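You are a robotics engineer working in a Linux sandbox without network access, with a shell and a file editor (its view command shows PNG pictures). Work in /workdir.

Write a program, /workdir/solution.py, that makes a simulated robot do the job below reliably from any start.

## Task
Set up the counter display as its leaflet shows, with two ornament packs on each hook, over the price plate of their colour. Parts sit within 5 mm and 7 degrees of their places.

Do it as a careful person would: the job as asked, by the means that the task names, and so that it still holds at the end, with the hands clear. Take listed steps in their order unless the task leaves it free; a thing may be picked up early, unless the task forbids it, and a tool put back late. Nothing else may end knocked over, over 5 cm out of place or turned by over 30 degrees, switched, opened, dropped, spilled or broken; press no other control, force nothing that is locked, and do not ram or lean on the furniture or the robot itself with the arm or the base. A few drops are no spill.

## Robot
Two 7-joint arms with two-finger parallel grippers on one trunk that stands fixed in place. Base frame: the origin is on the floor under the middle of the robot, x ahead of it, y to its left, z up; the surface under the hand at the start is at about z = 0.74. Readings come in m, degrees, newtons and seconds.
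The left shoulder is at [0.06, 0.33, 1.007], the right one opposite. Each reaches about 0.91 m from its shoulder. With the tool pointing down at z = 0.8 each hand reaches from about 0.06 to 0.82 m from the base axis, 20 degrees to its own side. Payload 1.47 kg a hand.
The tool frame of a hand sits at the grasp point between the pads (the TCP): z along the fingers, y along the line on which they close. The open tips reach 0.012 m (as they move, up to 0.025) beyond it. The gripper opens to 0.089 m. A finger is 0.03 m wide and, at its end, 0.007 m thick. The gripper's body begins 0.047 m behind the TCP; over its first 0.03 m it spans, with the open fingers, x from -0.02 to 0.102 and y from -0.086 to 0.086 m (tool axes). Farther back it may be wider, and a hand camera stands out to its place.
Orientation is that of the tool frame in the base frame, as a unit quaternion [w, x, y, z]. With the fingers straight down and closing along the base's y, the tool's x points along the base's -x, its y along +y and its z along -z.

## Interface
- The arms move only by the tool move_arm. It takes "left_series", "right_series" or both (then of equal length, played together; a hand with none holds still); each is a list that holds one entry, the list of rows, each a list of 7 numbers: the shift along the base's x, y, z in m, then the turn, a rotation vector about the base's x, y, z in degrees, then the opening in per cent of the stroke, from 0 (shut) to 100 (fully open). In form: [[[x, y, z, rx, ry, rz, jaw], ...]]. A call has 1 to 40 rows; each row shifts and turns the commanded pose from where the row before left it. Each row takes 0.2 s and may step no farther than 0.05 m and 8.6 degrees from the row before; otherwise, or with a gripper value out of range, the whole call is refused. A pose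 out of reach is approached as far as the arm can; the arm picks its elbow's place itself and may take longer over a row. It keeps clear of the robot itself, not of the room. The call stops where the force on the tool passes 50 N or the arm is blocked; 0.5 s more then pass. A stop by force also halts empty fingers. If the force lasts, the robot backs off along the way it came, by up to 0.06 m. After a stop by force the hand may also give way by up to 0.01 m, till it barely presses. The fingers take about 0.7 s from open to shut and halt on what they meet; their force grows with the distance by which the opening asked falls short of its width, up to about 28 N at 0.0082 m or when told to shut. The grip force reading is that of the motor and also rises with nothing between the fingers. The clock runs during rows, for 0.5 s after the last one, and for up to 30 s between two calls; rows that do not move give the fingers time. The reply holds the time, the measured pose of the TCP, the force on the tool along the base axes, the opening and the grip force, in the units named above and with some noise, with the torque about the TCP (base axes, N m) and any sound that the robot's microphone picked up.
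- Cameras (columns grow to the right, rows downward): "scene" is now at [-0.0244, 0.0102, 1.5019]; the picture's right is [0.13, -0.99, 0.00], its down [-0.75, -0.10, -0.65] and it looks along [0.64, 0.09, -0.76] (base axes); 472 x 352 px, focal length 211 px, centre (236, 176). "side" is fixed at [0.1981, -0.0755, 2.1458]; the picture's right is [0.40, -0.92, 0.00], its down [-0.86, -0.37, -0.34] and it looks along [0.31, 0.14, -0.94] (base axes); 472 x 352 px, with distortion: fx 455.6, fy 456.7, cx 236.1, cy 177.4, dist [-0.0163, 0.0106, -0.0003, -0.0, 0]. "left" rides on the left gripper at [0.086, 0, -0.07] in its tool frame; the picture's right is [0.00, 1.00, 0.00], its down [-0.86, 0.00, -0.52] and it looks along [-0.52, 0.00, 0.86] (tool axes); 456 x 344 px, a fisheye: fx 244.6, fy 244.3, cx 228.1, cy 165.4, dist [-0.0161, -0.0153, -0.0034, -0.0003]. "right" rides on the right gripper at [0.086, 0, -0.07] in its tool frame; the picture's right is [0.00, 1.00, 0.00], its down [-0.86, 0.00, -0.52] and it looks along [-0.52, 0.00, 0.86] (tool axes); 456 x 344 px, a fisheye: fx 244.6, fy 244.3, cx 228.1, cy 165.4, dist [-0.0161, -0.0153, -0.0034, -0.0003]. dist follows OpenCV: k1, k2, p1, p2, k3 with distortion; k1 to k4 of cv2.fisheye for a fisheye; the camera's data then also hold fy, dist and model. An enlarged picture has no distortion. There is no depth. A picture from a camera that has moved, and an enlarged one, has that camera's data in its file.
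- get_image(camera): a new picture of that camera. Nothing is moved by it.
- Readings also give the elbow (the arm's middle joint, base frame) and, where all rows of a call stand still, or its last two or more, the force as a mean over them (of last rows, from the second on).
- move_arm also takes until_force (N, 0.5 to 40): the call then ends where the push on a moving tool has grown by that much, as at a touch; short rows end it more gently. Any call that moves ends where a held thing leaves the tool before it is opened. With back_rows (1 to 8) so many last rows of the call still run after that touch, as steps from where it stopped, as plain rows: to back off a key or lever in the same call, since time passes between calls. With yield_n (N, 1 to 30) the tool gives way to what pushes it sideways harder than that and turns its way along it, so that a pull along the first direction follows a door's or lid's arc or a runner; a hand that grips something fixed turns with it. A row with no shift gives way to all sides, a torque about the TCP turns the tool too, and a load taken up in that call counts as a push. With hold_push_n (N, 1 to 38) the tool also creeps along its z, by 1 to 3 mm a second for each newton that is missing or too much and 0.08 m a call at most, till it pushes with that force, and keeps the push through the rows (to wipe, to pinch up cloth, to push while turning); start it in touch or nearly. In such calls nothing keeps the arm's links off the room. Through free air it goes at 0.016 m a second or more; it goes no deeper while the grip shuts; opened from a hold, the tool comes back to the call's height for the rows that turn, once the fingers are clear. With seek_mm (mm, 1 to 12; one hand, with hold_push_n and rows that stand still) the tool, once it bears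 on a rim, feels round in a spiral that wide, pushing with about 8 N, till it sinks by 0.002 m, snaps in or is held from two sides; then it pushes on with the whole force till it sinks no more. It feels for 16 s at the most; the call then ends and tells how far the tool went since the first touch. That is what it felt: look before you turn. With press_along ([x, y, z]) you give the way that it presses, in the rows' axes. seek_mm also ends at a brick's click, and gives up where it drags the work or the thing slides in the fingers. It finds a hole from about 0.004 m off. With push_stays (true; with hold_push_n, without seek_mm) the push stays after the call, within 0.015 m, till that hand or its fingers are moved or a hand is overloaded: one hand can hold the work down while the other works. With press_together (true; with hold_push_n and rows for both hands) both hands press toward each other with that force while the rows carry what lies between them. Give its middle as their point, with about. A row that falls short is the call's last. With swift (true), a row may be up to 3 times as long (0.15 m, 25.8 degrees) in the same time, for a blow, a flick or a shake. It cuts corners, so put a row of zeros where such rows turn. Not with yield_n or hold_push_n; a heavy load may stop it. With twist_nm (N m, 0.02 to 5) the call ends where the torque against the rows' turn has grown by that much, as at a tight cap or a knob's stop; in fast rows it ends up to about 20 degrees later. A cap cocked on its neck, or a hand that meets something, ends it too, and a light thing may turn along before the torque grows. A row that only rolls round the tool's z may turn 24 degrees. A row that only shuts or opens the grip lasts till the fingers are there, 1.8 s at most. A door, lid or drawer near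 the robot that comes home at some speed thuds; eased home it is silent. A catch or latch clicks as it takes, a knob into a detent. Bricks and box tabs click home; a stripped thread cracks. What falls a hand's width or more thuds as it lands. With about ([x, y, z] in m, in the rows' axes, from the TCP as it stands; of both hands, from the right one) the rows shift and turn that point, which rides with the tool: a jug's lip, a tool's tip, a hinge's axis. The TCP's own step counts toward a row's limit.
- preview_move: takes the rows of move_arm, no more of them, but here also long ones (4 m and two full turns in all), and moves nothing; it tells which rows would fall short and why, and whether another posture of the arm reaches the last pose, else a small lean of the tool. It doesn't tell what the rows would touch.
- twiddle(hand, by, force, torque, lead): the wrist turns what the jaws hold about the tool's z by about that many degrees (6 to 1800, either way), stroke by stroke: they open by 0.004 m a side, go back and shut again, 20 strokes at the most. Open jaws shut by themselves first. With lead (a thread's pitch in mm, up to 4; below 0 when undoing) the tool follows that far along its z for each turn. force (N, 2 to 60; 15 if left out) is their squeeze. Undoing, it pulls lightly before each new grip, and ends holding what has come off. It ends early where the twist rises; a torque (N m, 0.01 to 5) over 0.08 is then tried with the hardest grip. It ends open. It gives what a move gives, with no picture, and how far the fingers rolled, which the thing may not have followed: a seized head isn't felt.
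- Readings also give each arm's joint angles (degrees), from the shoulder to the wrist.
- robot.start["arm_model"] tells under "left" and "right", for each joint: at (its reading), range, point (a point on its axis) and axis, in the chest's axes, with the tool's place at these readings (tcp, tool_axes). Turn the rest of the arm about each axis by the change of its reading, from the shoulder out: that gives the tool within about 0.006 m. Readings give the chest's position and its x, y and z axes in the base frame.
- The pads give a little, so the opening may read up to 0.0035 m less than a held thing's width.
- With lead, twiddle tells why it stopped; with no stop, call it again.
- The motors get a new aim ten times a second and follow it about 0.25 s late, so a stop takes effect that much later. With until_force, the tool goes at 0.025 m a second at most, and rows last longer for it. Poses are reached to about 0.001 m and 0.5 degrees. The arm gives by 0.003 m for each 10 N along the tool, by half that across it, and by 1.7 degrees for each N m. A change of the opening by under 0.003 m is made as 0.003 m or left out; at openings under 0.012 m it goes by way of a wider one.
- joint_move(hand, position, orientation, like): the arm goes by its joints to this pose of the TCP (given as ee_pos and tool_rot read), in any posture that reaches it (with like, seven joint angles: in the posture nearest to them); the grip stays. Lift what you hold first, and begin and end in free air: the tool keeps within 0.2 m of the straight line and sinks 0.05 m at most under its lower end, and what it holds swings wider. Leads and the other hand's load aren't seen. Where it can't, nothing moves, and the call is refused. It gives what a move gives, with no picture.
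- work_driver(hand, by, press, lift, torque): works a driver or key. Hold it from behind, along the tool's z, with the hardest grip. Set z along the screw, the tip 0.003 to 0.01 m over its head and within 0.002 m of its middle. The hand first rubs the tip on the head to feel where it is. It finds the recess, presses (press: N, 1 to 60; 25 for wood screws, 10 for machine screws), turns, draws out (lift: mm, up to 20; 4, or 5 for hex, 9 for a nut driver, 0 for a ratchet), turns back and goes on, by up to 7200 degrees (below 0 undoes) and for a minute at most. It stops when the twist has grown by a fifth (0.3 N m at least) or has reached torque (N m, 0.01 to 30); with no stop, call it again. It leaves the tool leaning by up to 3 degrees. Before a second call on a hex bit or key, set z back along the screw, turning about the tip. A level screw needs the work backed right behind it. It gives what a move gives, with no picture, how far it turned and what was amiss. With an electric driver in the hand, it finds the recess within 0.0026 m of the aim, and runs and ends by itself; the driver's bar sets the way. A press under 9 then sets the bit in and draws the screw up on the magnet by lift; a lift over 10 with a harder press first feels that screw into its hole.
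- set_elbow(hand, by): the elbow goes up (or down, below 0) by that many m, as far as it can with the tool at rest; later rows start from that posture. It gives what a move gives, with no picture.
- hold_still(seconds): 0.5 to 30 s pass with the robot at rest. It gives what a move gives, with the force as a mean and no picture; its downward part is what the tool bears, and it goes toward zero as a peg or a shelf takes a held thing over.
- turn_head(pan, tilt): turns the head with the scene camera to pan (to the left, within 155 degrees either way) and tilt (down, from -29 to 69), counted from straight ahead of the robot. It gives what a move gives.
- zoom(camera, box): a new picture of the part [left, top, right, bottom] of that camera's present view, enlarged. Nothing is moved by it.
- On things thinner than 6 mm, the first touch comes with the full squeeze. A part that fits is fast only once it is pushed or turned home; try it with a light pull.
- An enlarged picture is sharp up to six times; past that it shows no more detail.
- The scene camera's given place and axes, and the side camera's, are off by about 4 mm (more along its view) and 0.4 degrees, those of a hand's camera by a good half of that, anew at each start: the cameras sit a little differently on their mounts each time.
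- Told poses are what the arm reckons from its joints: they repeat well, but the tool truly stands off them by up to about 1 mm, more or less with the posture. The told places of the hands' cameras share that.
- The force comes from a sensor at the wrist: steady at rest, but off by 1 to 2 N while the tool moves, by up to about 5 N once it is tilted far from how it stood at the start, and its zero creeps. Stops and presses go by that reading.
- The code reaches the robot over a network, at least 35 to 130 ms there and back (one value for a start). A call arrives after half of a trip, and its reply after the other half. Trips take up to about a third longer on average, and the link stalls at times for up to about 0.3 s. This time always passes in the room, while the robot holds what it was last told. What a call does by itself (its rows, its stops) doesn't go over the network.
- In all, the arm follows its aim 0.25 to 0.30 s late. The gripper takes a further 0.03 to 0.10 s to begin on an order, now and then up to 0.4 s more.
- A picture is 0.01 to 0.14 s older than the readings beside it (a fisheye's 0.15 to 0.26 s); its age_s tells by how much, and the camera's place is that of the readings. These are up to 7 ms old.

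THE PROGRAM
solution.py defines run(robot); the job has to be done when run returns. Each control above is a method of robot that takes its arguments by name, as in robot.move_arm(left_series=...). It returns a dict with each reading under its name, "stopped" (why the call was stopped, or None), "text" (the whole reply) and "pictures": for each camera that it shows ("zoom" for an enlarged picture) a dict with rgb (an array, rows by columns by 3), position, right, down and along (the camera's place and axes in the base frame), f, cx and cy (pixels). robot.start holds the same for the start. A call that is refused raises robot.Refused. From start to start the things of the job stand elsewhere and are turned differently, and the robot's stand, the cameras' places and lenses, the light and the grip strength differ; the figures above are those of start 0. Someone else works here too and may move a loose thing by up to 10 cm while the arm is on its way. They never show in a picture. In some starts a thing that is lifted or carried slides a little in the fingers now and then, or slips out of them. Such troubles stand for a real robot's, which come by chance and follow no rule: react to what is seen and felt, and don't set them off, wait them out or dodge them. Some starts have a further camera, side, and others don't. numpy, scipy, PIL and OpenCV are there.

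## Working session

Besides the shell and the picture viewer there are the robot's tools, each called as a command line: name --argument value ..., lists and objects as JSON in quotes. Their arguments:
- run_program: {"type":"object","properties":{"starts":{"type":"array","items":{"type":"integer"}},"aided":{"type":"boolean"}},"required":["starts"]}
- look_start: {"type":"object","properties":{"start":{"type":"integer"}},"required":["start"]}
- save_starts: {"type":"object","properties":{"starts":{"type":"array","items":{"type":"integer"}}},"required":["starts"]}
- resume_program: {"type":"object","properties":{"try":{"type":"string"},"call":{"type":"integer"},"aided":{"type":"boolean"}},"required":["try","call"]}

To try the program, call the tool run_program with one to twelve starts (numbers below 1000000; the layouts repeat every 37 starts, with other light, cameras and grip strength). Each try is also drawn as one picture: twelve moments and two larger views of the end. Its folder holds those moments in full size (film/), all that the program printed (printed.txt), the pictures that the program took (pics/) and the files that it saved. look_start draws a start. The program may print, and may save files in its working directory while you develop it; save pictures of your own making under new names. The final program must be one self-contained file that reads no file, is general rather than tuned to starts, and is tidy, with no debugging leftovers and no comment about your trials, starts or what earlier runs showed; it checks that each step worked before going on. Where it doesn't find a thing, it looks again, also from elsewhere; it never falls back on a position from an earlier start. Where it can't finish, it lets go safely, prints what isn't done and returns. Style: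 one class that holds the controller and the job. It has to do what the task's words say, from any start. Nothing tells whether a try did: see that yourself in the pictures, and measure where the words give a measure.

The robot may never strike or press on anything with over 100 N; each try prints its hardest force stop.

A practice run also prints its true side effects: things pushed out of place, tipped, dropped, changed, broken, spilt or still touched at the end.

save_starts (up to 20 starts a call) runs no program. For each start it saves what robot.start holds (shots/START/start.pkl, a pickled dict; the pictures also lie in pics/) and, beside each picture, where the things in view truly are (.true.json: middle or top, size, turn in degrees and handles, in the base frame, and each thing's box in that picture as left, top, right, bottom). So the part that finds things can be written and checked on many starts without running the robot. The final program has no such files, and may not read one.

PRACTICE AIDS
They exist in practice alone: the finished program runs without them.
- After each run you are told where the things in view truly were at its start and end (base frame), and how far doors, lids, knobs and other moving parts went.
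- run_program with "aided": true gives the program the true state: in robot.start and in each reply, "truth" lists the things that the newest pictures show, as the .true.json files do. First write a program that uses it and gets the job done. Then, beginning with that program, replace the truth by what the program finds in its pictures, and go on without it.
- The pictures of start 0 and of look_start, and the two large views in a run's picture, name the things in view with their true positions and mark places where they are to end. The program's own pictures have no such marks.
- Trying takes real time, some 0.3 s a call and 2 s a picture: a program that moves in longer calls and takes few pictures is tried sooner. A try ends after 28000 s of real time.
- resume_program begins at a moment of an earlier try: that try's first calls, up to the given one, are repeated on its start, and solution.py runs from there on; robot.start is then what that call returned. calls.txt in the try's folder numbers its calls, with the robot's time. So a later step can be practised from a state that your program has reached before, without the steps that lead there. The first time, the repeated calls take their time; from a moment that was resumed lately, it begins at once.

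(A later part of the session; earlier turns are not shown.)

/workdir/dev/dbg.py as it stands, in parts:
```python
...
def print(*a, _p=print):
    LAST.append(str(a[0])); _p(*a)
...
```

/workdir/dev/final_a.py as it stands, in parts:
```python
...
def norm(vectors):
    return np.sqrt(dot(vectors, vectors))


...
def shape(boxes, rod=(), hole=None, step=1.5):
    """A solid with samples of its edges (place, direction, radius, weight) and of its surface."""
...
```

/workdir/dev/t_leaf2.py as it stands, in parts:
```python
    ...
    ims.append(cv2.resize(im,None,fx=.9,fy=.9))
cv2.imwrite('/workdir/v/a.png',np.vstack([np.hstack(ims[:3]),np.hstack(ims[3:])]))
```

View /workdir/runs/029_start173/film.png

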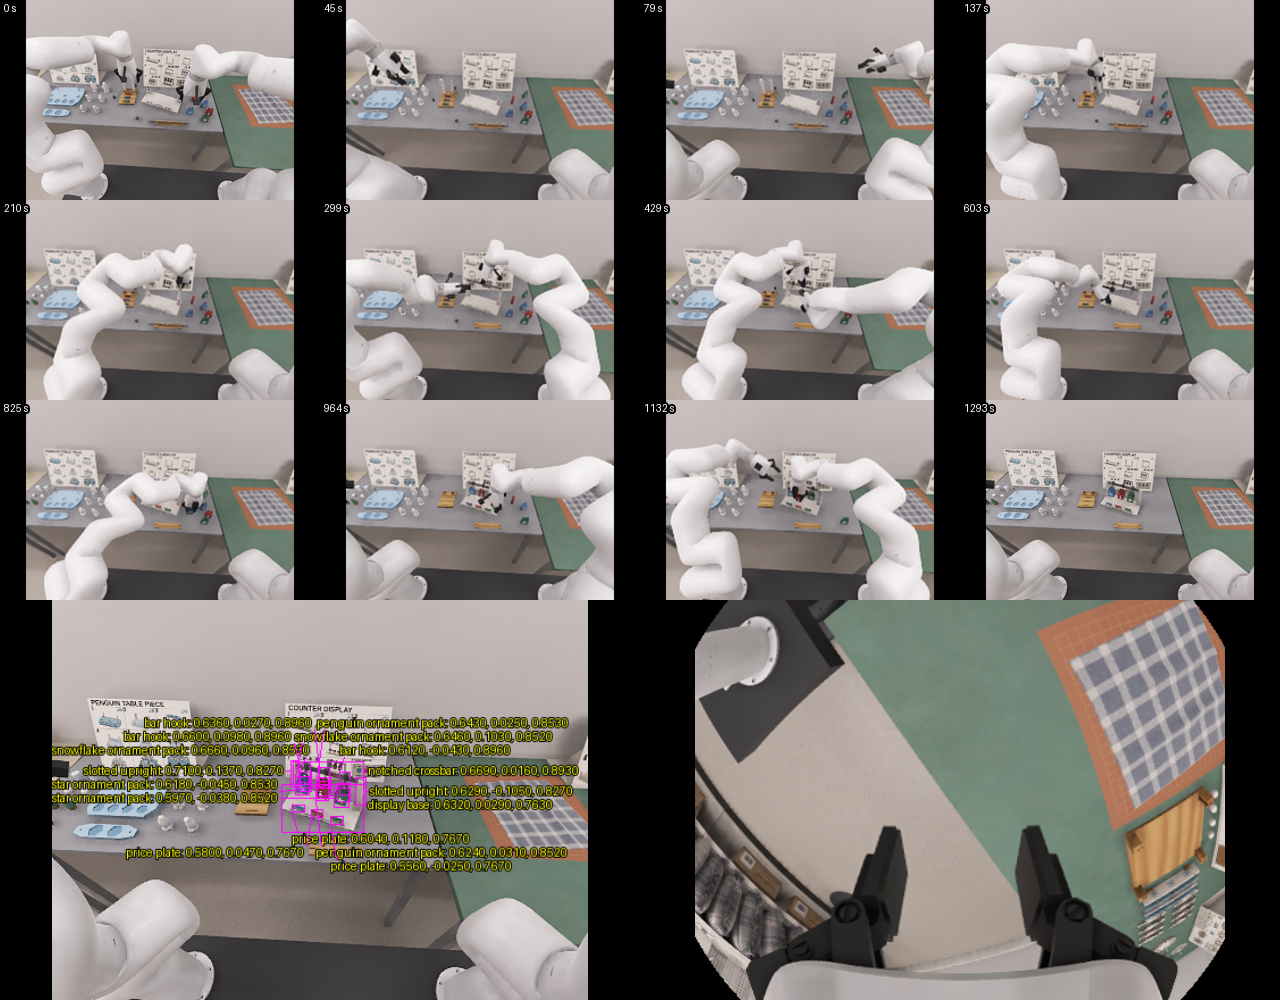

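```bash
cd /workdir; cat > dev/meas.py <<'E'
import numpy as np,sys
# rows: base, 2 uprights, bar, then per colour: hook, pack, pack, plate  (x y z yaw in mm / deg)
def check(name,txt):
    v=np.array(txt.split(),float).reshape(16,4); b=v[0]; a=np.radians(b[3]); R=np.array([[np.cos(a),np.sin(a)],[-np.sin(a),np.cos(a)]])
    L=np.c_[(v[:,:2]-b[:2])@R.T,v[:,2]]; yaw=(v[:,3]-b[3]+180)%360-180; out={}
    def put(k,d,y): o=out.setdefault(k,[0,0]); o[0]=max(o[0],np.linalg.norm(d)); o[1]=max(o[1],abs(y))
    half=lambda y:(y+90)%180-90
    for i in(1,2): s=np.sign(L[i,0]); put('upright',L[i]-(s*127.5,40,827),(yaw[i]-(90+90*s)+180)%360-180)
    put('bar',L[3]-(0,40,893.5),half(yaw[3]))
    cols=[]
    for c,x in enumerate((-75,0,75)):
        h,p,q,pl=range(4+4*c,8+4*c); hx=75*round(L[h,0]/75); cols.append(hx)
        put('hook',L[h]-(hx,5.5,896),yaw[h]); put('plate',L[pl]-(x,-55,767),half(yaw[pl]))
        for k in(p,q): put('pack',(L[k,0]-x,L[k,2]-852.5),half(yaw[k])); assert -24<L[k,1]<24
    assert sorted(cols)==[-75,0,75]
    print(name,' '.join('%s %.1fmm/%.0f°'%(k,*o) for k,o in out.items()))
for line in open(sys.argv[1]): n,t=line.split(':'); check(n,t)
E
cat > dev/end29.txt <<'E'
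144: 648 104 763 -93 694 230 827 -93 680 -26 827 87 687 102 893 87 648 30 896 -93 640 180 852 -94 663 178 853 87 597 182 767 -94 656 179 896 -93 638 105 852 87 658 103 853 -94 593 108 767 -93 652 103 896 -93 654 29 853 -93 633 30 852 90 589 32 767 87
145: 655 -37 763 -71 734 -145 827 109 650 97 827 -71 691 -24 893 109 659 -36 896 -71 641 38 853 109 621 31 852 -72 578 16 767 109 634 36 896 -71 665 -34 853 -70 645 -41 852 109 603 -55 767 -71 683 -107 896 -71 671 -111 852 -70 689 -105 853 -71 627 -126 767 -71
146: 689 -19 763 -96 742 104 827 -96 713 -150 827 84 727 -24 893 84 701 54 896 -96 709 53 853 -97 687 56 852 84 642 62 767 84 692 -20 896 -96 700 -21 853 -97 678 -18 852 84 634 -12 767 -96 684 -95 896 -96 691 -95 853 83 669 -93 852 -96 626 -87 767 -97
147: 656 86 763 -93 703 212 827 -93 688 -44 827 87 695 83 893 87 661 85 896 -93 673 159 853 -93 650 161 852 -93 606 164 767 86 665 160 896 -93 669 84 853 87 646 86 852 -92 601 90 767 -93 656 10 896 -93 638 11 852 87 662 10 853 -93 597 14 767 -93
167: 651 -12 763 87 619 119 827 -93 604 -137 827 87 613 -9 893 -93 652 65 896 87 659 -87 851 86 637 -86 853 86 701 -90 767 -93 648 -10 896 87 662 -11 851 87 640 -10 853 86 706 -16 767 -93 643 -86 896 87 647 65 853 87 668 64 851 -94 710 60 767 87
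169: 635 26 763 93 589 151 827 -87 603 -105 827 93 596 24 893 -87 635 -50 896 93 629 -50 853 -88 653 -49 852 92 694 -46 767 94 631 25 896 93 644 26 852 -88 623 25 854 -88 690 28 767 93 627 101 896 93 621 101 853 -87 641 102 852 93 686 104 767 -87
173: 632 29 763 -109 710 137 827 -109 629 -105 827 71 669 16 893 71 612 -43 896 -109 666 96 853 71 646 103 852 -108 604 118 767 72 660 98 896 -109 624 31 852 71 643 25 853 72 580 47 767 -109 636 27 896 -109 597 -38 852 72 618 -45 853 -108 556 -25 767 -109
185: 648 61 763 -64 739 -37 827 116 628 194 827 -64 683 78 893 116 652 63 896 -64 606 124 852 115 626 134 853 116 566 105 767 116 620 131 896 -64 638 56 852 -65 657 65 853 116 598 38 767 -64 685 -4 896 -64 672 -10 852 -64 690 -1 853 -65 631 -30 767 116
E
python3 dev/meas.py dev/end29.txt
cat > dev/ends.py <<'E'
import glob,sys,cv2,numpy as np
ims=[]
for r in sorted(glob.glob(f'/workdir/runs/{sys.argv[1]}_start*')):
    p=sorted(glob.glob(r+'/pics/*.png'),key=lambda s:int(s.split('/')[-1].split('_')[0]))[-2]
    im=cv2.imread(p); k=min(400/im.shape[1],400/im.shape[0]); im=cv2.resize(im,None,fx=k,fy=k)
    im=np.pad(im,((0,400-im.shape[0]),(0,400-im.shape[1]),(0,0))); cv2.putText(im,r.split('start')[1],(5,22),0,.7,(0,0,255),2); ims.append(im)
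while len(ims)%4: ims.append(ims[0]*0)
cv2.imwrite('/workdir/v/a.png',np.vstack([np.hstack(ims[i:i+4]) for i in range(0,len(ims),4)]))
E
python3 dev/ends.py 029; ls runs/029_start173/pics | tail -5; head -5 runs/029_start173/calls.txt | cut -c1-200
```

```text
144 upright 1.4mm/0° bar 1.1mm/0° hook 2.0mm/0° plate 1.1mm/1° pack 0.7mm/3°
145 upright 1.4mm/0° bar 1.9mm/0° hook 1.8mm/0° plate 0.6mm/0° pack 0.7mm/1°
146 upright 2.5mm/0° bar 2.0mm/0° hook 2.8mm/0° plate 1.3mm/1° pack 1.4mm/1°
147 upright 1.4mm/0° bar 1.4mm/0° hook 1.8mm/0° plate 1.1mm/1° pack 1.4mm/1°
167 upright 2.0mm/0° bar 2.2mm/0° hook 3.1mm/0° plate 1.1mm/0° pack 2.3mm/1°
169 upright 2.0mm/0° bar 1.1mm/0° hook 1.8mm/0° plate 0.9mm/1° pack 1.5mm/1°
173 upright 1.4mm/0° bar 1.0mm/0° hook 1.6mm/0° plate 1.1mm/1° pack 0.9mm/1°
185 upright 1.3mm/0° bar 1.2mm/0° hook 1.0mm/0° plate 1.2mm/0° pack 1.0mm/1°
804_zoom.png
810_zoom.json
810_zoom.png
813_zoom.json
813_zoom.png
1 9.4 s joint_move
2 12.2 s joint_move
3 13.3 s turn_head
4 13.4 s get_image
5 13.5 s zoom
```

View /workdir/v/a.png

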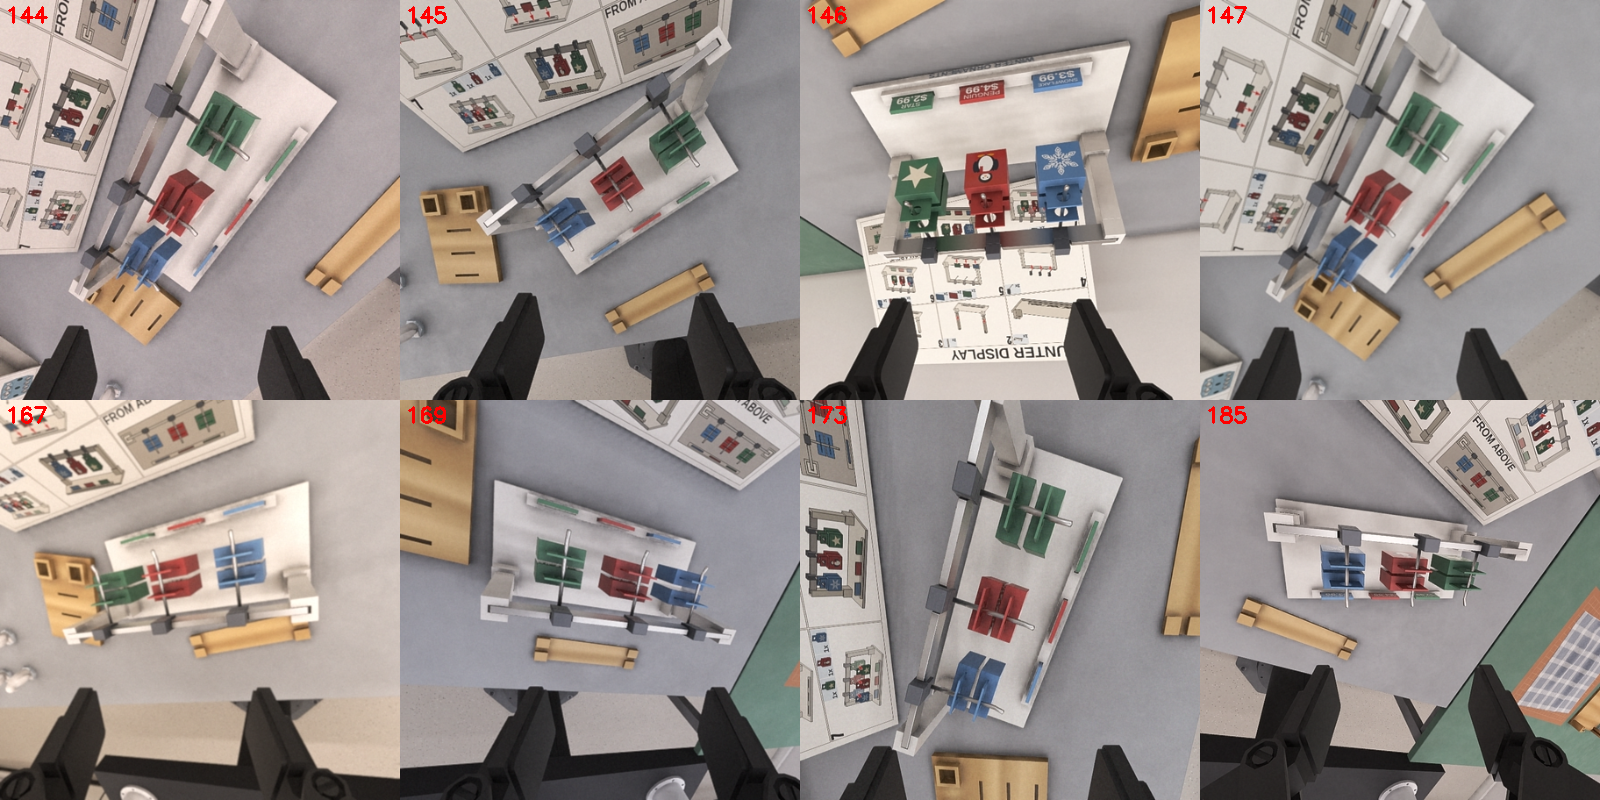

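```bash
cd /workdir; grep -n "turn_head" runs/029_start173/calls.txt; n=$(grep -n "turn_head" runs/029_start173/calls.txt | sed -n 2p | cut -d: -f1); sed -n "$((n-22)),$((n+2))p" runs/029_start173/calls.txt | cut -c1-160; ls runs/029_start173/pics/*.png | sed 's/.*\///' | tr '\n' ' ' | tail -c 2200
```

```text
3:3 13.3 s turn_head
691:691 1179.9 s turn_head
669 1142.9 s move_arm
670 1146.3 s move_arm
671 1146.3 s zoom
672 1146.4 s zoom
673 1149.9 s joint_move
674 1152.3 s joint_move
675 1154.1 s joint_move
676 1155.0 s move_arm
677 1156.3 s move_arm
678 1158.9 s joint_move
679 1160.7 s joint_move
680 1162.3 s move_arm
681 1162.4 s zoom
682 1162.5 s zoom
683 1166.1 s move_arm
684 1167.3 s move_arm
685 1169.3 s move_arm
686 1170.7 s move_arm
687 1173.2 s joint_move
688 1174.0 s joint_move
689 1176.5 s joint_move
690 1178.8 s joint_move
691 1179.9 s turn_head
692 1180.0 s get_image
693 1180.0 s zoom
g 208_zoom.png 209_zoom.png 210_zoom.png 217_zoom.png 218_zoom.png 225_zoom.png 226_zoom.png 240_zoom.png 241_zoom.png 244_zoom.png 245_zoom.png 246_zoom.png 247_zoom.png 254_zoom.png 255_zoom.png 262_zoom.png 263_zoom.png 276_zoom.png 277_zoom.png 280_zoom.png 281_zoom.png 282_zoom.png 283_zoom.png 291_zoom.png 292_zoom.png 299_zoom.png 300_zoom.png 316_zoom.png 317_zoom.png 323_zoom.png 324_zoom.png 333_zoom.png 334_zoom.png 349_zoom.png 350_zoom.png 353_zoom.png 354_zoom.png 355_zoom.png 356_zoom.png 363_zoom.png 364_zoom.png 372_zoom.png 373_zoom.png 387_zoom.png 388_zoom.png 391_zoom.png 392_zoom.png 393_zoom.png 394_zoom.png 429_zoom.png 430_zoom.png 433_zoom.png 434_zoom.png 435_zoom.png 436_zoom.png 443_zoom.png 444_zoom.png 454_zoom.png 455_zoom.png 467_zoom.png 468_zoom.png 471_zoom.png 472_zoom.png 473_zoom.png 474_zoom.png 480_zoom.png 481_zoom.png 489_zoom.png 490_zoom.png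 503_zoom.png 504_zoom.png 507_zoom.png 508_zoom.png 509_zoom.png 510_zoom.png 516_zoom.png 517_zoom.png 526_zoom.png 527_zoom.png 540_zoom.png 541_zoom.png 544_zoom.png 545_zoom.png 546_zoom.png 547_zoom.png 549_zoom.png 550_zoom.png 555_zoom.png 556_zoom.png 566_zoom.png 567_zoom.png 583_zoom.png 584_zoom.png 588_zoom.png 589_zoom.png 590_zoom.png 591_zoom.png 593_zoom.png 594_zoom.png 599_zoom.png 600_zoom.png 608_zoom.png 609_zoom.png 623_zoom.png 624_zoom.png 627_zoom.png 628_zoom.png 629_zoom.png 630_zoom.png 632_zoom.png 633_zoom.png 638_zoom.png 639_zoom.png 647_zoom.png 648_zoom.png 663_zoom.png 664_zoom.png 668_zoom.png 669_zoom.png 672_zoom.png 673_zoom.png 674_zoom.png 675_zoom.png 678_zoom.png 679_zoom.png 684_zoom.png 685_zoom.png 693_zoom.png 694_zoom.png 706_zoom.png 707_zoom.png 711_zoom.png 712_zoom.png 713_zoom.png 714_zoom.png 716_zoom.png 717_zoom.png 722_zoom.png 723_zoom.png 732_zoom.png 733_zoom.png 743_scene.png 744_zoom.png 745_zoom.png 746_zoom.png 747_zoom.png 748_zoom.png 749_zoom.png 750_zoom.png 751_zoom.png 752_zoom.png 753_zoom.png 758_zoom.png 763_zoom.png 768_zoom.png 773_zoom.png 774_zoom.png 788_zoom.png 789_zoom.png 792_zoom.png 793_zoom.png 794_zoom.png 795_zoom.png 797_zoom.png 798_zoom.png 803_zoom.png 804_zoom.png 810_zoom.png 813_zoom.png 
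```

run_program --starts '[186,187,188,189,190,191,192,193]'

```text
start 186: the program ran to its end; ended at 1253 s after 769 calls; force stops 0; side effects: none; picture: runs/030_start186/film.png
truly, at the start (base frame, m): display base middle [0.704, 0.069, 0.763], turned -93.0 degrees; slotted upright middle [0.78, 0.365, 0.82], turned -107.0 degrees; slotted upright middle [0.76, 0.298, 0.82], turned 73.0 degrees; notched crossbar middle [0.536, 0.115, 0.755], turned -91.0 degrees; bar hook middle [0.528, 0.355, 0.755], turned 93.0 degrees; snowflake ornament pack middle [0.598, 0.07, 0.778], turned -75.0 degrees; snowflake ornament pack middle [0.581, -0.23, 0.778], turned -167.0 degrees; price plate middle [0.689, 0.356, 0.76], turned -107.0 degrees; bar hook middle [0.648, 0.53, 0.755], turned 93.0 degrees; penguin ornament pack middle [0.715, -0.204, 0.778], turned -16.0 degrees; penguin ornament pack middle [0.81, -0.046, 0.778], turned 77.0 degrees; price plate middle [0.727, 0.345, 0.76], turned -107.0 degrees; bar hook middle [0.543, 0.496, 0.755], turned 70.0 degrees; star ornament pack middle [0.482, 0.092, 0.778], turned 73.0 degrees; star ornament pack middle [0.804, -0.12, 0.778], turned 88.0 degrees; price plate middle [0.65, 0.368, 0.76], turned -107.0 degrees
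truly, at the end (base frame, m): display base middle [0.704, 0.069, 0.763], turned -93.0 degrees; slotted upright middle [0.751, 0.194, 0.827], turned -93.0 degrees; slotted upright middle [0.736, -0.061, 0.827], turned 87.0 degrees; notched crossbar middle [0.742, 0.067, 0.893], turned -93.0 degrees; bar hook middle [0.712, 0.143, 0.896], turned -93.0 degrees; snowflake ornament pack middle [0.719, 0.143, 0.853], turned -93.0 degrees; snowflake ornament pack middle [0.7, 0.144, 0.852], turned 87.0 degrees; price plate middle [0.654, 0.148, 0.767], turned 86.0 degrees; bar hook middle [0.708, 0.068, 0.896], turned -93.0 degrees; penguin ornament pack middle [0.693, 0.069, 0.852], turned -93.0 degrees; penguin ornament pack middle [0.715, 0.068, 0.853], turned 87.0 degrees; price plate middle [0.65, 0.073, 0.767], turned -93.0 degrees; bar hook middle [0.703, -0.005, 0.896], turned -93.0 degrees; star ornament pack middle [0.71, -0.006, 0.853], turned -93.0 degrees; star ornament pack middle [0.688, -0.005, 0.851], turned 87.0 degrees; price plate middle [0.645, -0.003, 0.767], turned -94.0 degrees
The display is set up.

start 187: the program ran to its end; ended at 1607 s after 671 calls; force stops 0; side effects: none; picture: runs/030_start187/film.png
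truly, at the start (base frame, m): display base middle [0.51, -0.063, 0.763], turned -92.0 degrees; slotted upright middle [0.648, 0.198, 0.82], turned -93.0 degrees; slotted upright middle [0.645, 0.128, 0.82], turned 87.0 degrees; notched crossbar middle [0.389, -0.146, 0.755], turned -92.0 degrees; bar hook middle [0.636, -0.04, 0.755], turned -160.0 degrees; snowflake ornament pack middle [0.488, -0.314, 0.778], turned 155.0 degrees; snowflake ornament pack middle [0.644, -0.299, 0.778], turned -152.0 degrees; price plate middle [0.562, 0.168, 0.76], turned -93.0 degrees; bar hook middle [0.399, 0.077, 0.755], turned -6.0 degrees; penguin ornament pack middle [0.363, -0.369, 0.778], turned -141.0 degrees; penguin ornament pack middle [0.476, -0.417, 0.778], turned -25.0 degrees; price plate middle [0.602, 0.166, 0.76], turned -93.0 degrees; bar hook middle [0.466, 0.298, 0.755], turned -130.0 degrees; star ornament pack middle [0.569, -0.294, 0.778], turned -105.0 degrees; star ornament pack middle [0.338, -0.29, 0.778], turned 61.0 degrees; price plate middle [0.522, 0.17, 0.76], turned -93.0 degrees
truly, at the end (base frame, m): display base middle [0.51, -0.063, 0.763], turned -92.0 degrees; slotted upright middle [0.545, -0.192, 0.827], turned 88.0 degrees; slotted upright middle [0.555, 0.064, 0.827], turned -92.0 degrees; notched crossbar middle [0.55, -0.065, 0.893], turned -92.0 degrees; bar hook middle [0.636, -0.04, 0.755], turned -160.0 degrees; snowflake ornament pack middle [0.488, -0.315, 0.778], turned 155.0 degrees; snowflake ornament pack middle [0.644, -0.299, 0.778], turned -152.0 degrees; price plate middle [0.562, 0.168, 0.76], turned -93.0 degrees; bar hook middle [0.399, 0.077, 0.755], turned -6.0 degrees; penguin ornament pack middle [0.363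, -0.369, 0.778], turned -141.0 degrees; penguin ornament pack middle [0.476, -0.417, 0.778], turned -25.0 degrees; price plate middle [0.602, 0.166, 0.76], turned -93.0 degrees; bar hook middle [0.466, 0.298, 0.755], turned -130.0 degrees; star ornament pack middle [0.569, -0.294, 0.778], turned -105.0 degrees; star ornament pack middle [0.338, -0.29, 0.778], turned 61.0 degrees; price plate middle [0.522, 0.17, 0.76], turned -93.0 degrees
Setback: the bar slipped out of the left hand.
Setback: the bar could not be brought to its place from where it was.
Setback: the bar could not be brought to its place from where it was.
Setback: the bar could not be brought to its place from where it was.
Setback: the bar could not be brought to its place from where it was.
Setback: the bar could not be brought to its place from where it was.
Setback: the bar could not be brought to its place from where it was.
Setback: the bar could not be brought to its place from where it was.
Setback: the bar could not be brought to its place from where it was.
Setback: the bar could not be brought to its place from where it was.
Setback: the bar could not be brought to its place from where it was.
Setback: the bar could not be brought to its place from where it was.
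Not done: the hook for place blue.
Not done: the hook for place red.
Not done: the hook for place green.
Not done: the plate for place blue.
Not done: the plate for place red.
Not done: the plate for place green.
Not done: the pack for place ('blue', 0).
Not done: the pack for place ('red', 0).
Not done: the pack for place ('green', 0).
Not done: the pack for place ('blue', 1).
Not done: the pack for place ('red', 1).
Not done: the pack for place ('green', 1).
The display is not finished.

start 188: the program ran to its end; ended at 1786 s after 948 calls; force stops 0; side effects: none; picture: runs/030_start188/film.png
truly, at the start (base frame, m): display base middle [0.676, 0.023, 0.763], turned -88.0 degrees; slotted upright middle [0.724, 0.308, 0.82], turned -80.0 degrees; slotted upright middle [0.736, 0.239, 0.82], turned 100.0 degrees; notched crossbar middle [0.528, 0.039, 0.755], turned -80.0 degrees; bar hook middle [0.796, -0.014, 0.755], turned 29.0 degrees; snowflake ornament pack middle [0.663, -0.231, 0.778], turned 96.0 degrees; snowflake ornament pack middle [0.587, -0.201, 0.778], turned -40.0 degrees; price plate middle [0.646, 0.258, 0.76], turned -80.0 degrees; bar hook middle [0.879, 0.359, 0.755], turned -180.0 degrees; penguin ornament pack middle [0.682, -0.305, 0.778], turned 4.0 degrees; penguin ornament pack middle [0.815, -0.343, 0.778], turned -27.0 degrees; price plate middle [0.686, 0.265, 0.76], turned -80.0 degrees; bar hook middle [0.619, 0.409, 0.755], turned -170.0 degrees; star ornament pack middle [0.77, -0.267, 0.778], turned -9.0 degrees; star ornament pack middle [0.53, -0.155, 0.778], turned 112.0 degrees; price plate middle [0.607, 0.251, 0.76], turned -80.0 degrees
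truly, at the end (base frame, m): display base middle [0.677, 0.023, 0.763], turned -87.0 degrees; slotted upright middle [0.71, 0.153, 0.827], turned -87.0 degrees; slotted upright middle [0.722, -0.103, 0.827], turned 93.0 degrees; notched crossbar middle [0.715, 0.025, 0.893], turned 93.0 degrees; bar hook middle [0.677, 0.099, 0.896], turned -87.0 degrees; snowflake ornament pack middle [0.663, 0.098, 0.852], turned 93.0 degrees; snowflake ornament pack middle [0.682, 0.099, 0.853], turned 93.0 degrees; price plate middle [0.618, 0.095, 0.767], turned -87.0 degrees; bar hook middle [0.684, -0.051, 0.896], turned -87.0 degrees; penguin ornament pack middle [0.687, 0.024, 0.853], turned -88.0 degrees; penguin ornament pack middle [0.667, 0.023, 0.852], turned -87.0 degrees; price plate middle [0.622, 0.02, 0.767], turned -88.0 degrees; bar hook middle [0.681, 0.024, 0.896], turned -87.0 degrees; star ornament pack middle [0.67, -0.052, 0.852], turned -88.0 degrees; star ornament pack middle [0.691, -0.051, 0.853], turned 93.0 degrees; price plate middle [0.626, -0.054, 0.767], turned -87.0 degrees
Setback: the plate slipped out of the left hand.
Setback: the pack slipped out of the right hand.
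The display is set up.

start 189: the program ran to its end; ended at 1855 s after 981 calls; force stops 0; side effects: none; picture: runs/030_start189/film.png
truly, at the start (base frame, m): display base middle [0.59, -0.073, 0.763], turned -90.0 degrees; slotted upright middle [0.689, 0.195, 0.82], turned -89.0 degrees; slotted upright middle [0.691, 0.125, 0.82], turned 91.0 degrees; notched crossbar middle [0.414, -0.042, 0.755], turned -84.0 degrees; bar hook middle [0.69, 0.026, 0.755], turned 172.0 degrees; snowflake ornament pack middle [0.567, -0.289, 0.778], turned 158.0 degrees; snowflake ornament pack middle [0.528, -0.461, 0.778], turned -103.0 degrees; price plate middle [0.605, 0.158, 0.76], turned -89.0 degrees; bar hook middle [0.425, 0.202, 0.755], turned 151.0 degrees; penguin ornament pack middle [0.67, -0.451, 0.778], turned -72.0 degrees; penguin ornament pack middle [0.513, -0.397, 0.778], turned 106.0 degrees; price plate middle [0.645, 0.159, 0.76], turned -89.0 degrees; bar hook middle [0.527, 0.262, 0.755], turned 88.0 degrees; star ornament pack middle [0.725, -0.361, 0.778], turned 153.0 degrees; star ornament pack middle [0.476, -0.242, 0.778], turned -22.0 degrees; price plate middle [0.565, 0.158, 0.76], turned -89.0 degrees
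truly, at the end (base frame, m): display base middle [0.59, -0.073, 0.763], turned -90.0 degrees; slotted upright middle [0.629, 0.055, 0.827], turned -90.0 degrees; slotted upright middle [0.63, -0.201, 0.827], turned 90.0 degrees; notched crossbar middle [0.628, -0.073, 0.893], turned 90.0 degrees; bar hook middle [0.593, 0.001, 0.896], turned -90.0 degrees; snowflake ornament pack middle [0.599, 0.001, 0.853], turned -90.0 degrees; snowflake ornament pack middle [0.578, 0.001, 0.852], turned 91.0 degrees; price plate middle [0.535, 0.001, 0.767], turned -90.0 degrees; bar hook middle [0.594, -0.073, 0.896], turned -90.0 degrees; penguin ornament pack middle [0.601, -0.073, 0.853], turned -89.0 degrees; penguin ornament pack middle [0.578, -0.073, 0.852], turned 90.0 degrees; price plate middle [0.535, -0.073, 0.767], turned -90.0 degrees; bar hook middle [0.594, -0.148, 0.896], turned -90.0 degrees; star ornament pack middle [0.601, -0.148, 0.853], turned 90.0 degrees; star ornament pack middle [0.58, -0.147, 0.852], turned -89.0 degrees; price plate middle [0.535, -0.149, 0.767], turned -89.0 degrees
Setback: the hook slipped out of the right hand.
Setback: the upright slipped out of the right hand.
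Setback: the left arm stopped: stopped in row 2 (left hand): the force on the tool changed by as much as was asked; the commanded pose now lies on the row's line, as far along as the tool got.
Setback: the hook could not be brought to its place from where it was.
Setback: the left arm did not reach its posture: out of reach.
Setback: there is no free way for the left arm.
Setback: there is no free way for the left arm.
Setback: there is no free way for the left arm.
The display is set up.

start 190: the program ran to its end; ended at 1483 s after 838 calls; force stops 0; side effects: none; picture: runs/030_start190/film.png
truly, at the start (base frame, m): display base middle [0.685, -0.009, 0.763], turned -112.0 degrees; slotted upright middle [0.787, 0.28, 0.82], turned -113.0 degrees; slotted upright middle [0.76, 0.215, 0.82], turned 67.0 degrees; notched crossbar middle [0.505, 0.063, 0.755], turned -93.0 degrees; bar hook middle [0.525, 0.258, 0.755], turned 151.0 degrees; snowflake ornament pack middle [0.764, -0.231, 0.778], turned -72.0 degrees; snowflake ornament pack middle [0.518, -0.187, 0.778], turned 151.0 degrees; price plate middle [0.695, 0.281, 0.76], turned -113.0 degrees; bar hook middle [0.829, 0.404, 0.755], turned 110.0 degrees; penguin ornament pack middle [0.652, -0.264, 0.778], turned 99.0 degrees; penguin ornament pack middle [0.5, -0.132, 0.778], turned -164.0 degrees; price plate middle [0.732, 0.265, 0.76], turned -113.0 degrees; bar hook middle [0.688, 0.453, 0.755], turned 110.0 degrees; star ornament pack middle [0.881, -0.28, 0.778], turned 35.0 degrees; star ornament pack middle [0.582, -0.241, 0.778], turned -33.0 degrees; price plate middle [0.659, 0.296, 0.76], turned -113.0 degrees
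truly, at the end (base frame, m): display base middle [0.685, -0.009, 0.763], turned -112.0 degrees; slotted upright middle [0.77, 0.095, 0.827], turned -112.0 degrees; slotted upright middle [0.674, -0.142, 0.827], turned 68.0 degrees; notched crossbar middle [0.722, -0.023, 0.893], turned 68.0 degrees; bar hook middle [0.718, 0.059, 0.896], turned -112.0 degrees; snowflake ornament pack middle [0.704, 0.065, 0.852], turned -113.0 degrees; snowflake ornament pack middle [0.726, 0.056, 0.854], turned -112.0 degrees; price plate middle [0.662, 0.081, 0.767], turned 68.0 degrees; bar hook middle [0.662, -0.08, 0.896], turned -112.0 degrees; penguin ornament pack middle [0.696, -0.013, 0.853], turned -112.0 degrees; penguin ornament pack middle [0.676, -0.005, 0.852], turned -112.0 degrees; price plate middle [0.634, 0.012, 0.767], turned -112.0 degrees; bar hook middle [0.69, -0.011, 0.896], turned -112.0 degrees; star ornament pack middle [0.648, -0.074, 0.852], turned -111.0 degrees; star ornament pack middle [0.668, -0.082, 0.854], turned -112.0 degrees; price plate middle [0.606, -0.058, 0.767], turned 68.0 degrees
The display is set up.

start 191: the program ran to its end; ended at 1088 s after 647 calls; force stops 0; side effects: none; picture: runs/030_start191/film.png
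truly, at the start (base frame, m): display base middle [0.66, 0.022, 0.763], turned -86.0 degrees; slotted upright middle [0.706, 0.294, 0.82], turned -92.0 degrees; slotted upright middle [0.704, 0.224, 0.82], turned 88.0 degrees; notched crossbar middle [0.487, -0.093, 0.755], turned -108.0 degrees; bar hook middle [0.457, 0.192, 0.755], turned 80.0 degrees; snowflake ornament pack middle [0.633, -0.231, 0.778], turned 81.0 degrees; snowflake ornament pack middle [0.571, -0.278, 0.778], turned 12.0 degrees; price plate middle [0.62, 0.261, 0.76], turned -92.0 degrees; bar hook middle [0.492, 0.296, 0.755], turned 29.0 degrees; penguin ornament pack middle [0.459, -0.267, 0.778], turned 165.0 degrees; penguin ornament pack middle [0.506, -0.329, 0.778], turned 52.0 degrees; price plate middle [0.66, 0.26, 0.76], turned -92.0 degrees; bar hook middle [0.675, 0.353, 0.755], turned -80.0 degrees; star ornament pack middle [0.692, -0.213, 0.778], turned 69.0 degrees; star ornament pack middle [0.709, -0.289, 0.778], turned -24.0 degrees; price plate middle [0.58, 0.262, 0.76], turned -92.0 degrees
truly, at the end (base frame, m): display base middle [0.66, 0.022, 0.763], turned -86.0 degrees; slotted upright middle [0.691, 0.152, 0.827], turned -86.0 degrees; slotted upright middle [0.707, -0.103, 0.827], turned 94.0 degrees; notched crossbar middle [0.699, 0.024, 0.893], turned 94.0 degrees; bar hook middle [0.664, 0.022, 0.896], turned -86.0 degrees; snowflake ornament pack middle [0.666, 0.098, 0.853], turned -86.0 degrees; snowflake ornament pack middle [0.645, 0.096, 0.852], turned -86.0 degrees; price plate middle [0.601, 0.094, 0.767], turned 93.0 degrees; bar hook middle [0.669, -0.053, 0.896], turned -86.0 degrees; penguin ornament pack middle [0.65, 0.021, 0.852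], turned -86.0 degrees; penguin ornament pack middle [0.671, 0.023, 0.853], turned -86.0 degrees; price plate middle [0.606, 0.019, 0.767], turned -87.0 degrees; bar hook middle [0.659, 0.097, 0.896], turned -86.0 degrees; star ornament pack middle [0.675, -0.053, 0.853], turned 94.0 degrees; star ornament pack middle [0.654, -0.054, 0.852], turned 92.0 degrees; price plate middle [0.61, -0.056, 0.767], turned -87.0 degrees
The display is set up.

start 192: the program ran to its end; ended at 1450 s after 833 calls; force stops 0; side effects: none; picture: runs/030_start192/film.png
truly, at the start (base frame, m): display base middle [0.511, -0.086, 0.763], turned -89.0 degrees; slotted upright middle [0.589, 0.216, 0.82], turned -84.0 degrees; slotted upright middle [0.596, 0.147, 0.82], turned 96.0 degrees; notched crossbar middle [0.383, -0.094, 0.755], turned -85.0 degrees; bar hook middle [0.409, 0.183, 0.755], turned 161.0 degrees; snowflake ornament pack middle [0.448, -0.365, 0.778], turned -41.0 degrees; snowflake ornament pack middle [0.655, -0.155, 0.778], turned -114.0 degrees; price plate middle [0.508, 0.173, 0.76], turned -84.0 degrees; bar hook middle [0.37, 0.276, 0.755], turned 104.0 degrees; penguin ornament pack middle [0.357, -0.278, 0.778], turned 152.0 degrees; penguin ornament pack middle [0.517, -0.329, 0.778], turned -93.0 degrees; price plate middle [0.547, 0.177, 0.76], turned -84.0 degrees; bar hook middle [0.686, 0.235, 0.755], turned 13.0 degrees; star ornament pack middle [0.606, -0.267, 0.778], turned -3.0 degrees; star ornament pack middle [0.369, -0.367, 0.778], turned 51.0 degrees; price plate middle [0.468, 0.169, 0.76], turned -84.0 degrees
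truly, at the end (base frame, m): display base middle [0.511, -0.086, 0.763], turned -89.0 degrees; slotted upright middle [0.552, -0.214, 0.827], turned 91.0 degrees; slotted upright middle [0.548, 0.042, 0.827], turned -89.0 degrees; notched crossbar middle [0.549, -0.086, 0.893], turned 91.0 degrees; bar hook middle [0.513, -0.011, 0.896], turned -89.0 degrees; snowflake ornament pack middle [0.498, -0.011, 0.851], turned -89.0 degrees; snowflake ornament pack middle [0.518, -0.011, 0.853], turned -88.0 degrees; price plate middle [0.455, -0.011, 0.767], turned 91.0 degrees; bar hook middle [0.516, -0.161, 0.896], turned -89.0 degrees; penguin ornament pack middle [0.52, -0.086, 0.853], turned -89.0 degrees; penguin ornament pack middle [0.499, -0.086, 0.851], turned -90.0 degrees; price plate middle [0.456, -0.086, 0.767], turned 91.0 degrees; bar hook middle [0.514, -0.086, 0.896], turned -89.0 degrees; star ornament pack middle [0.521, -0.161, 0.853], turned -88.0 degrees; star ornament pack middle [0.501, -0.16, 0.851], turned 91.0 degrees; price plate middle [0.458, -0.162, 0.767], turned -89.0 degrees
Setback: the left hand missed the hook.
Setback: the pack and its place do not show as they should.
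The display is set up.

start 193: the program ran to its end; ended at 1272 s after 714 calls; force stops 0; side effects: none; picture: runs/030_start193/film.png
truly, at the start (base frame, m): display base middle [0.669, 0.062, 0.763], turned -100.0 degrees; slotted upright middle [0.745, 0.34, 0.82], turned -89.0 degrees; slotted upright middle [0.746, 0.27, 0.82], turned 91.0 degrees; notched crossbar middle [0.513, 0.104, 0.755], turned -105.0 degrees; bar hook middle [0.545, 0.283, 0.755], turned -71.0 degrees; snowflake ornament pack middle [0.638, -0.166, 0.778], turned -72.0 degrees; snowflake ornament pack middle [0.797, -0.057, 0.778], turned -16.0 degrees; price plate middle [0.66, 0.304, 0.76], turned -89.0 degrees; bar hook middle [0.842, 0.455, 0.755], turned 136.0 degrees; penguin ornament pack middle [0.594, -0.207, 0.778], turned -87.0 degrees; penguin ornament pack middle [0.701, -0.272, 0.778], turned -31.0 degrees; price plate middle [0.7, 0.304, 0.76], turned -89.0 degrees; bar hook middle [0.513, 0.47, 0.755], turned -81.0 degrees; star ornament pack middle [0.751, -0.215, 0.778], turned 80.0 degrees; star ornament pack middle [0.555, -0.141, 0.778], turned 127.0 degrees; price plate middle [0.62, 0.303, 0.76], turned -89.0 degrees
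truly, at the end (base frame, m): display base middle [0.669, 0.062, 0.763], turned -100.0 degrees; slotted upright middle [0.729, 0.182, 0.827], turned -100.0 degrees; slotted upright middle [0.685, -0.071, 0.827], turned 80.0 degrees; notched crossbar middle [0.706, 0.055, 0.893], turned 80.0 degrees; bar hook middle [0.685, 0.135, 0.896], turned -100.0 degrees; snowflake ornament pack middle [0.692, 0.134, 0.853], turned -100.0 degrees; snowflake ornament pack middle [0.671, 0.138, 0.852], turned -100.0 degrees; price plate middle [0.628, 0.146, 0.767], turned 80.0 degrees; bar hook middle [0.659, -0.013, 0.896], turned -100.0 degrees; penguin ornament pack middle [0.68, 0.06, 0.853], turned 80.0 degrees; penguin ornament pack middle [0.658, 0.063, 0.852], turned -99.0 degrees; price plate middle [0.615, 0.072, 0.767], turned -100.0 degrees; bar hook middle [0.672, 0.061, 0.896], turned -100.0 degrees; star ornament pack middle [0.645, -0.01, 0.852], turned 81.0 degrees; star ornament pack middle [0.666, -0.014, 0.853], turned 80.0 degrees; price plate middle [0.602, -0.002, 0.767], turned -100.0 degrees
Setback: the left hand missed the hook.
The display is set up.
```

```bash
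cd /workdir; n=$(grep -n "turn_head" runs/030_start187/calls.txt | sed -n 2p | cut -d: -f1); echo $n; sed -n "$((n-32)),$((n+40))p" runs/030_start187/calls.txt | cut -c1-100 | tr '\n' ';'; echo; grep -n turn_head runs/030_start187/calls.txt | tr '\n' ';'; echo; grep -n turn_head runs/030_start189/calls.txt | tr '\n' ';';  ls runs/030_start187/pics/*.png | sed 's/.*\///' | sed -n 50,110p | tr '\n' ' '
```

```text
157
125 228.4 s hold_still;126 228.6 s zoom;127 228.7 s zoom;128 230.9 s move_arm;129 232.0 s hold_still;130 232.2 s zoom;131 232.3 s zoom;132 232.5 s zoom;133 232.6 s zoom;134 234.5 s move_arm;135 242.3 s move_arm;136 243.2 s move_arm;137 244.5 s move_arm;138 247.9 s move_arm;139 248.1 s zoom;140 248.2 s zoom;141 263.3 s joint_move;142 265.7 s joint_move;143 266.7 s move_arm;144 267.9 s move_arm;145 271.0 s joint_move;146 273.1 s joint_move;147 273.3 s zoom;148 273.4 s zoom;149 277.1 s move_arm;150 278.6 s move_arm;151 280.6 s move_arm;152 282.4 s move_arm;153 286.9 s joint_move;154 287.8 s move_arm;155 289.9 s joint_move;156 291.8 s joint_move;157 292.9 s turn_head;158 293.0 s get_image;159 293.2 s zoom;160 293.3 s zoom;161 293.6 s zoom;162 293.8 s zoom;163 294.0 s zoom;164 294.3 s zoom;165 294.5 s zoom;166 294.8 s zoom;167 295.0 s zoom;168 295.2 s zoom;169 307.8 s joint_move;170 310.1 s joint_move;171 311.7 s joint_move;172 312.8 s hold_still;173 313.0 s zoom;174 315.9 s joint_move;175 317.6 s joint_move;176 319.2 s joint_move;177 320.4 s hold_still;178 320.5 s zoom;179 322.9 s joint_move;180 325.5 s joint_move;181 326.7 s hold_still;182 326.8 s zoom;183 358.5 s move_arm;184 361.1 s joint_move;185 362.8 s move_arm;186 366.1 s move_arm;187 368.2 s move_arm;188 370.5 s move_arm;189 374.1 s move_arm;190 375.1 s move_arm;191 377.7 s joint_move;192 379.6 s joint_move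;193 381.6 s joint_move;194 382.8 s turn_head;195 382.9 s get_image;196 383.1 s zoom;197 383.3 s zoom;
3:3 15.1 s turn_head;157:157 292.9 s turn_head;194:194 382.8 s turn_head;229:229 478.5 s turn_head;281:281 626.2 s turn_head;332:332 773.3 s turn_head;371:371 871.0 s turn_head;409:409 968.5 s turn_head;446:446 1060.1 s turn_head;485:485 1157.1 s turn_head;522:522 1254.7 s turn_head;562:562 1352.1 s turn_head;596:596 1439.5 s turn_head;
3:3 14.9 s turn_head;94:94 154.3 s turn_head;218:218 400.3 s turn_head;338:338 665.7 s turn_head;361:361 727.1 s turn_head;417:417 873.8 s turn_head;492:492 1047.5 s turn_head;095_zoom.png 096_zoom.png 108_zoom.png 109_zoom.png 113_zoom.png 114_zoom.png 115_zoom.png 116_zoom.png 123_zoom.png 124_zoom.png 132_zoom.png 133_zoom.png 146_zoom.png 147_zoom.png 151_zoom.png 152_zoom.png 153_zoom.png 154_zoom.png 161_zoom.png 162_zoom.png 170_zoom.png 171_zoom.png 182_scene.png 183_zoom.png 184_zoom.png 185_zoom.png 186_zoom.png 187_zoom.png 188_zoom.png 189_zoom.png 190_zoom.png 191_zoom.png 192_zoom.png 198_zoom.png 203_zoom.png 208_zoom.png 223_scene.png 224_zoom.png 225_zoom.png 226_zoom.png 227_zoom.png 228_zoom.png 229_zoom.png 230_zoom.png 231_zoom.png 232_zoom.png 233_zoom.png 239_zoom.png 243_zoom.png 247_zoom.png 261_scene.png 262_zoom.png 263_zoom.png 264_zoom.png 265_zoom.png 266_zoom.png 267_zoom.png 268_zoom.png 269_zoom.png 270_zoom.png 271_zoom.png 
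```

View /workdir/runs/030_start187/film.png

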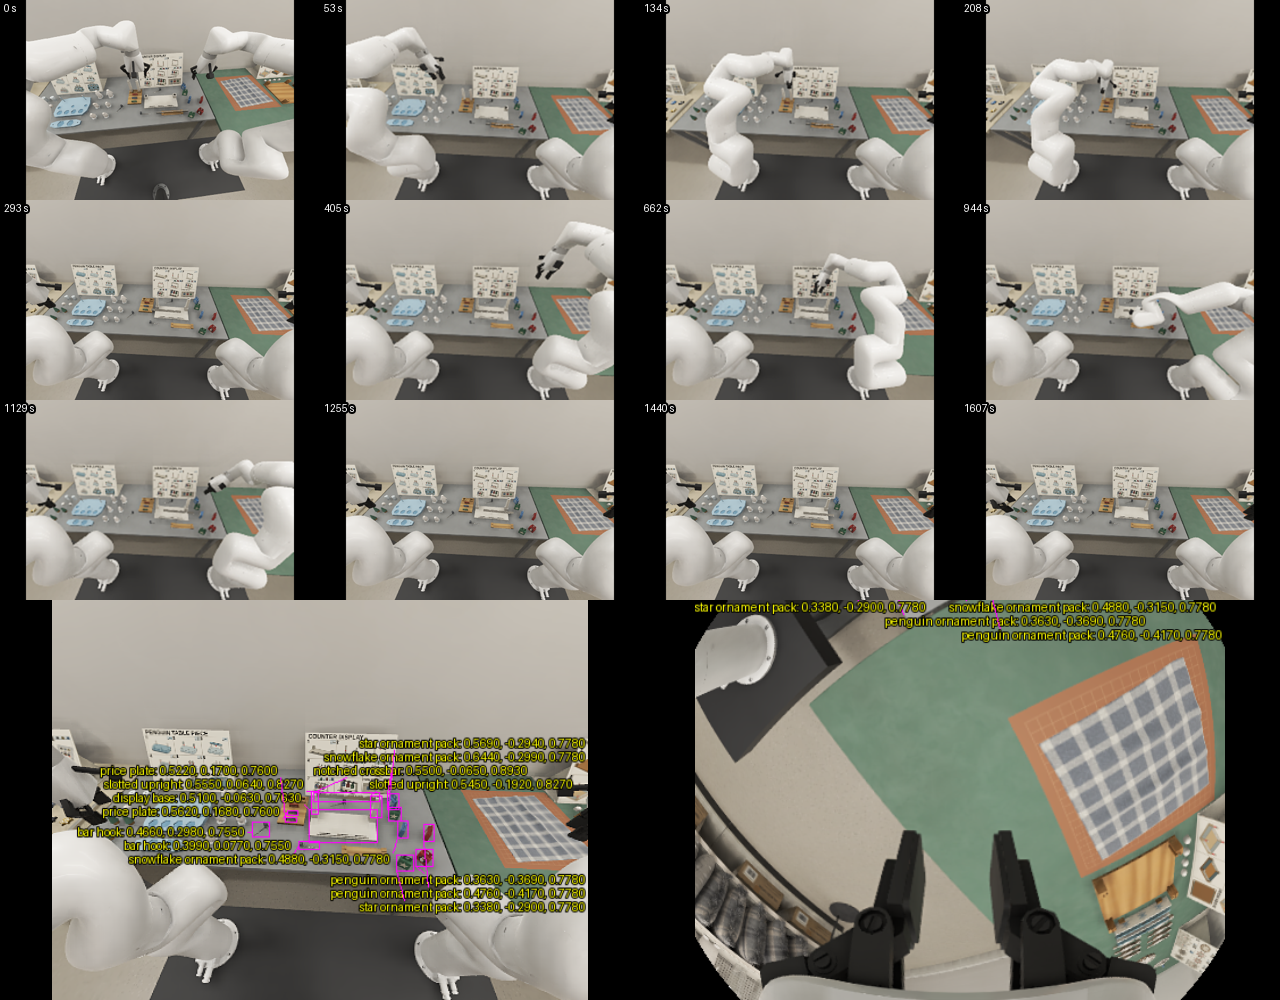

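```bash
cd /workdir; sed -n '596,671p' runs/030_start187/calls.txt | awk '{printf "%s %s; ", $1,$4}'; echo; python3 - <<'E'
import cv2,numpy as np,glob
P=sorted(glob.glob('/workdir/runs/030_start187/pics/*.png'))
N=[p.split('/')[-1] for p in P]
sc=[i for i,n in enumerate(N) if 'scene' in n]
ims=[]
for k,i in enumerate(sc[2:]):
    j=(sc[3+k] if 3+k<len(sc) else len(N))
    ex=N[i+11:j]; print(N[i],len(ex),end=' | ')
    if not ex: continue
    im=cv2.imread(P[i+12 if len(ex)>1 else i+11]); s=min(390/im.shape[1],390/im.shape[0]); im=cv2.resize(im,None,fx=s,fy=s)
    im=np.pad(im,((0,390-im.shape[0]),(0,390-im.shape[1]),(0,0))); cv2.putText(im,str(k),(5,22),0,.7,(0,0,255),2); ims.append(im)
while len(ims)%4: ims.append(ims[0]*0)
cv2.imwrite('/workdir/v/a.png',np.vstack([np.hstack(ims[i:i+4]) for i in range(0,len(ims),4)]))
E
```

```text
596 turn_head; 597 get_image; 598 zoom; 599 zoom; 600 zoom; 601 zoom; 602 zoom; 603 zoom; 604 zoom; 605 zoom; 606 zoom; 607 zoom; 608 move_arm; 609 joint_move; 610 joint_move; 611 hold_still; 612 zoom; 613 joint_move; 614 joint_move; 615 hold_still; 616 zoom; 617 joint_move; 618 joint_move; 619 hold_still; 620 zoom; 621 move_arm; 622 joint_move; 623 joint_move; 624 joint_move; 625 move_arm; 626 zoom; 627 zoom; 628 move_arm; 629 move_arm; 630 move_arm; 631 move_arm; 632 move_arm; 633 move_arm; 634 joint_move; 635 joint_move; 636 joint_move; 637 joint_move; 638 joint_move; 639 joint_move; 640 joint_move; 641 move_arm; 642 move_arm; 643 joint_move; 644 joint_move; 645 hold_still; 646 zoom; 647 zoom; 648 move_arm; 649 hold_still; 650 zoom; 651 zoom; 652 zoom; 653 zoom; 654 zoom; 655 move_arm; 656 move_arm; 657 move_arm; 658 move_arm; 659 move_arm; 660 move_arm; 661 move_arm; 662 move_arm; 663 zoom; 664 zoom; 665 joint_move; 666 joint_move; 667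 move_arm; 668 joint_move; 669 joint_move; 670 joint_move; 671 joint_move; 
182_scene.png 3 | 223_scene.png 3 | 261_scene.png 6 | 316_scene.png 6 | 370_scene.png 3 | 410_scene.png 3 | 449_scene.png 3 | 487_scene.png 3 | 527_scene.png 3 | 565_scene.png 3 | 606_scene.png 3 | 641_scene.png 14 | 
```

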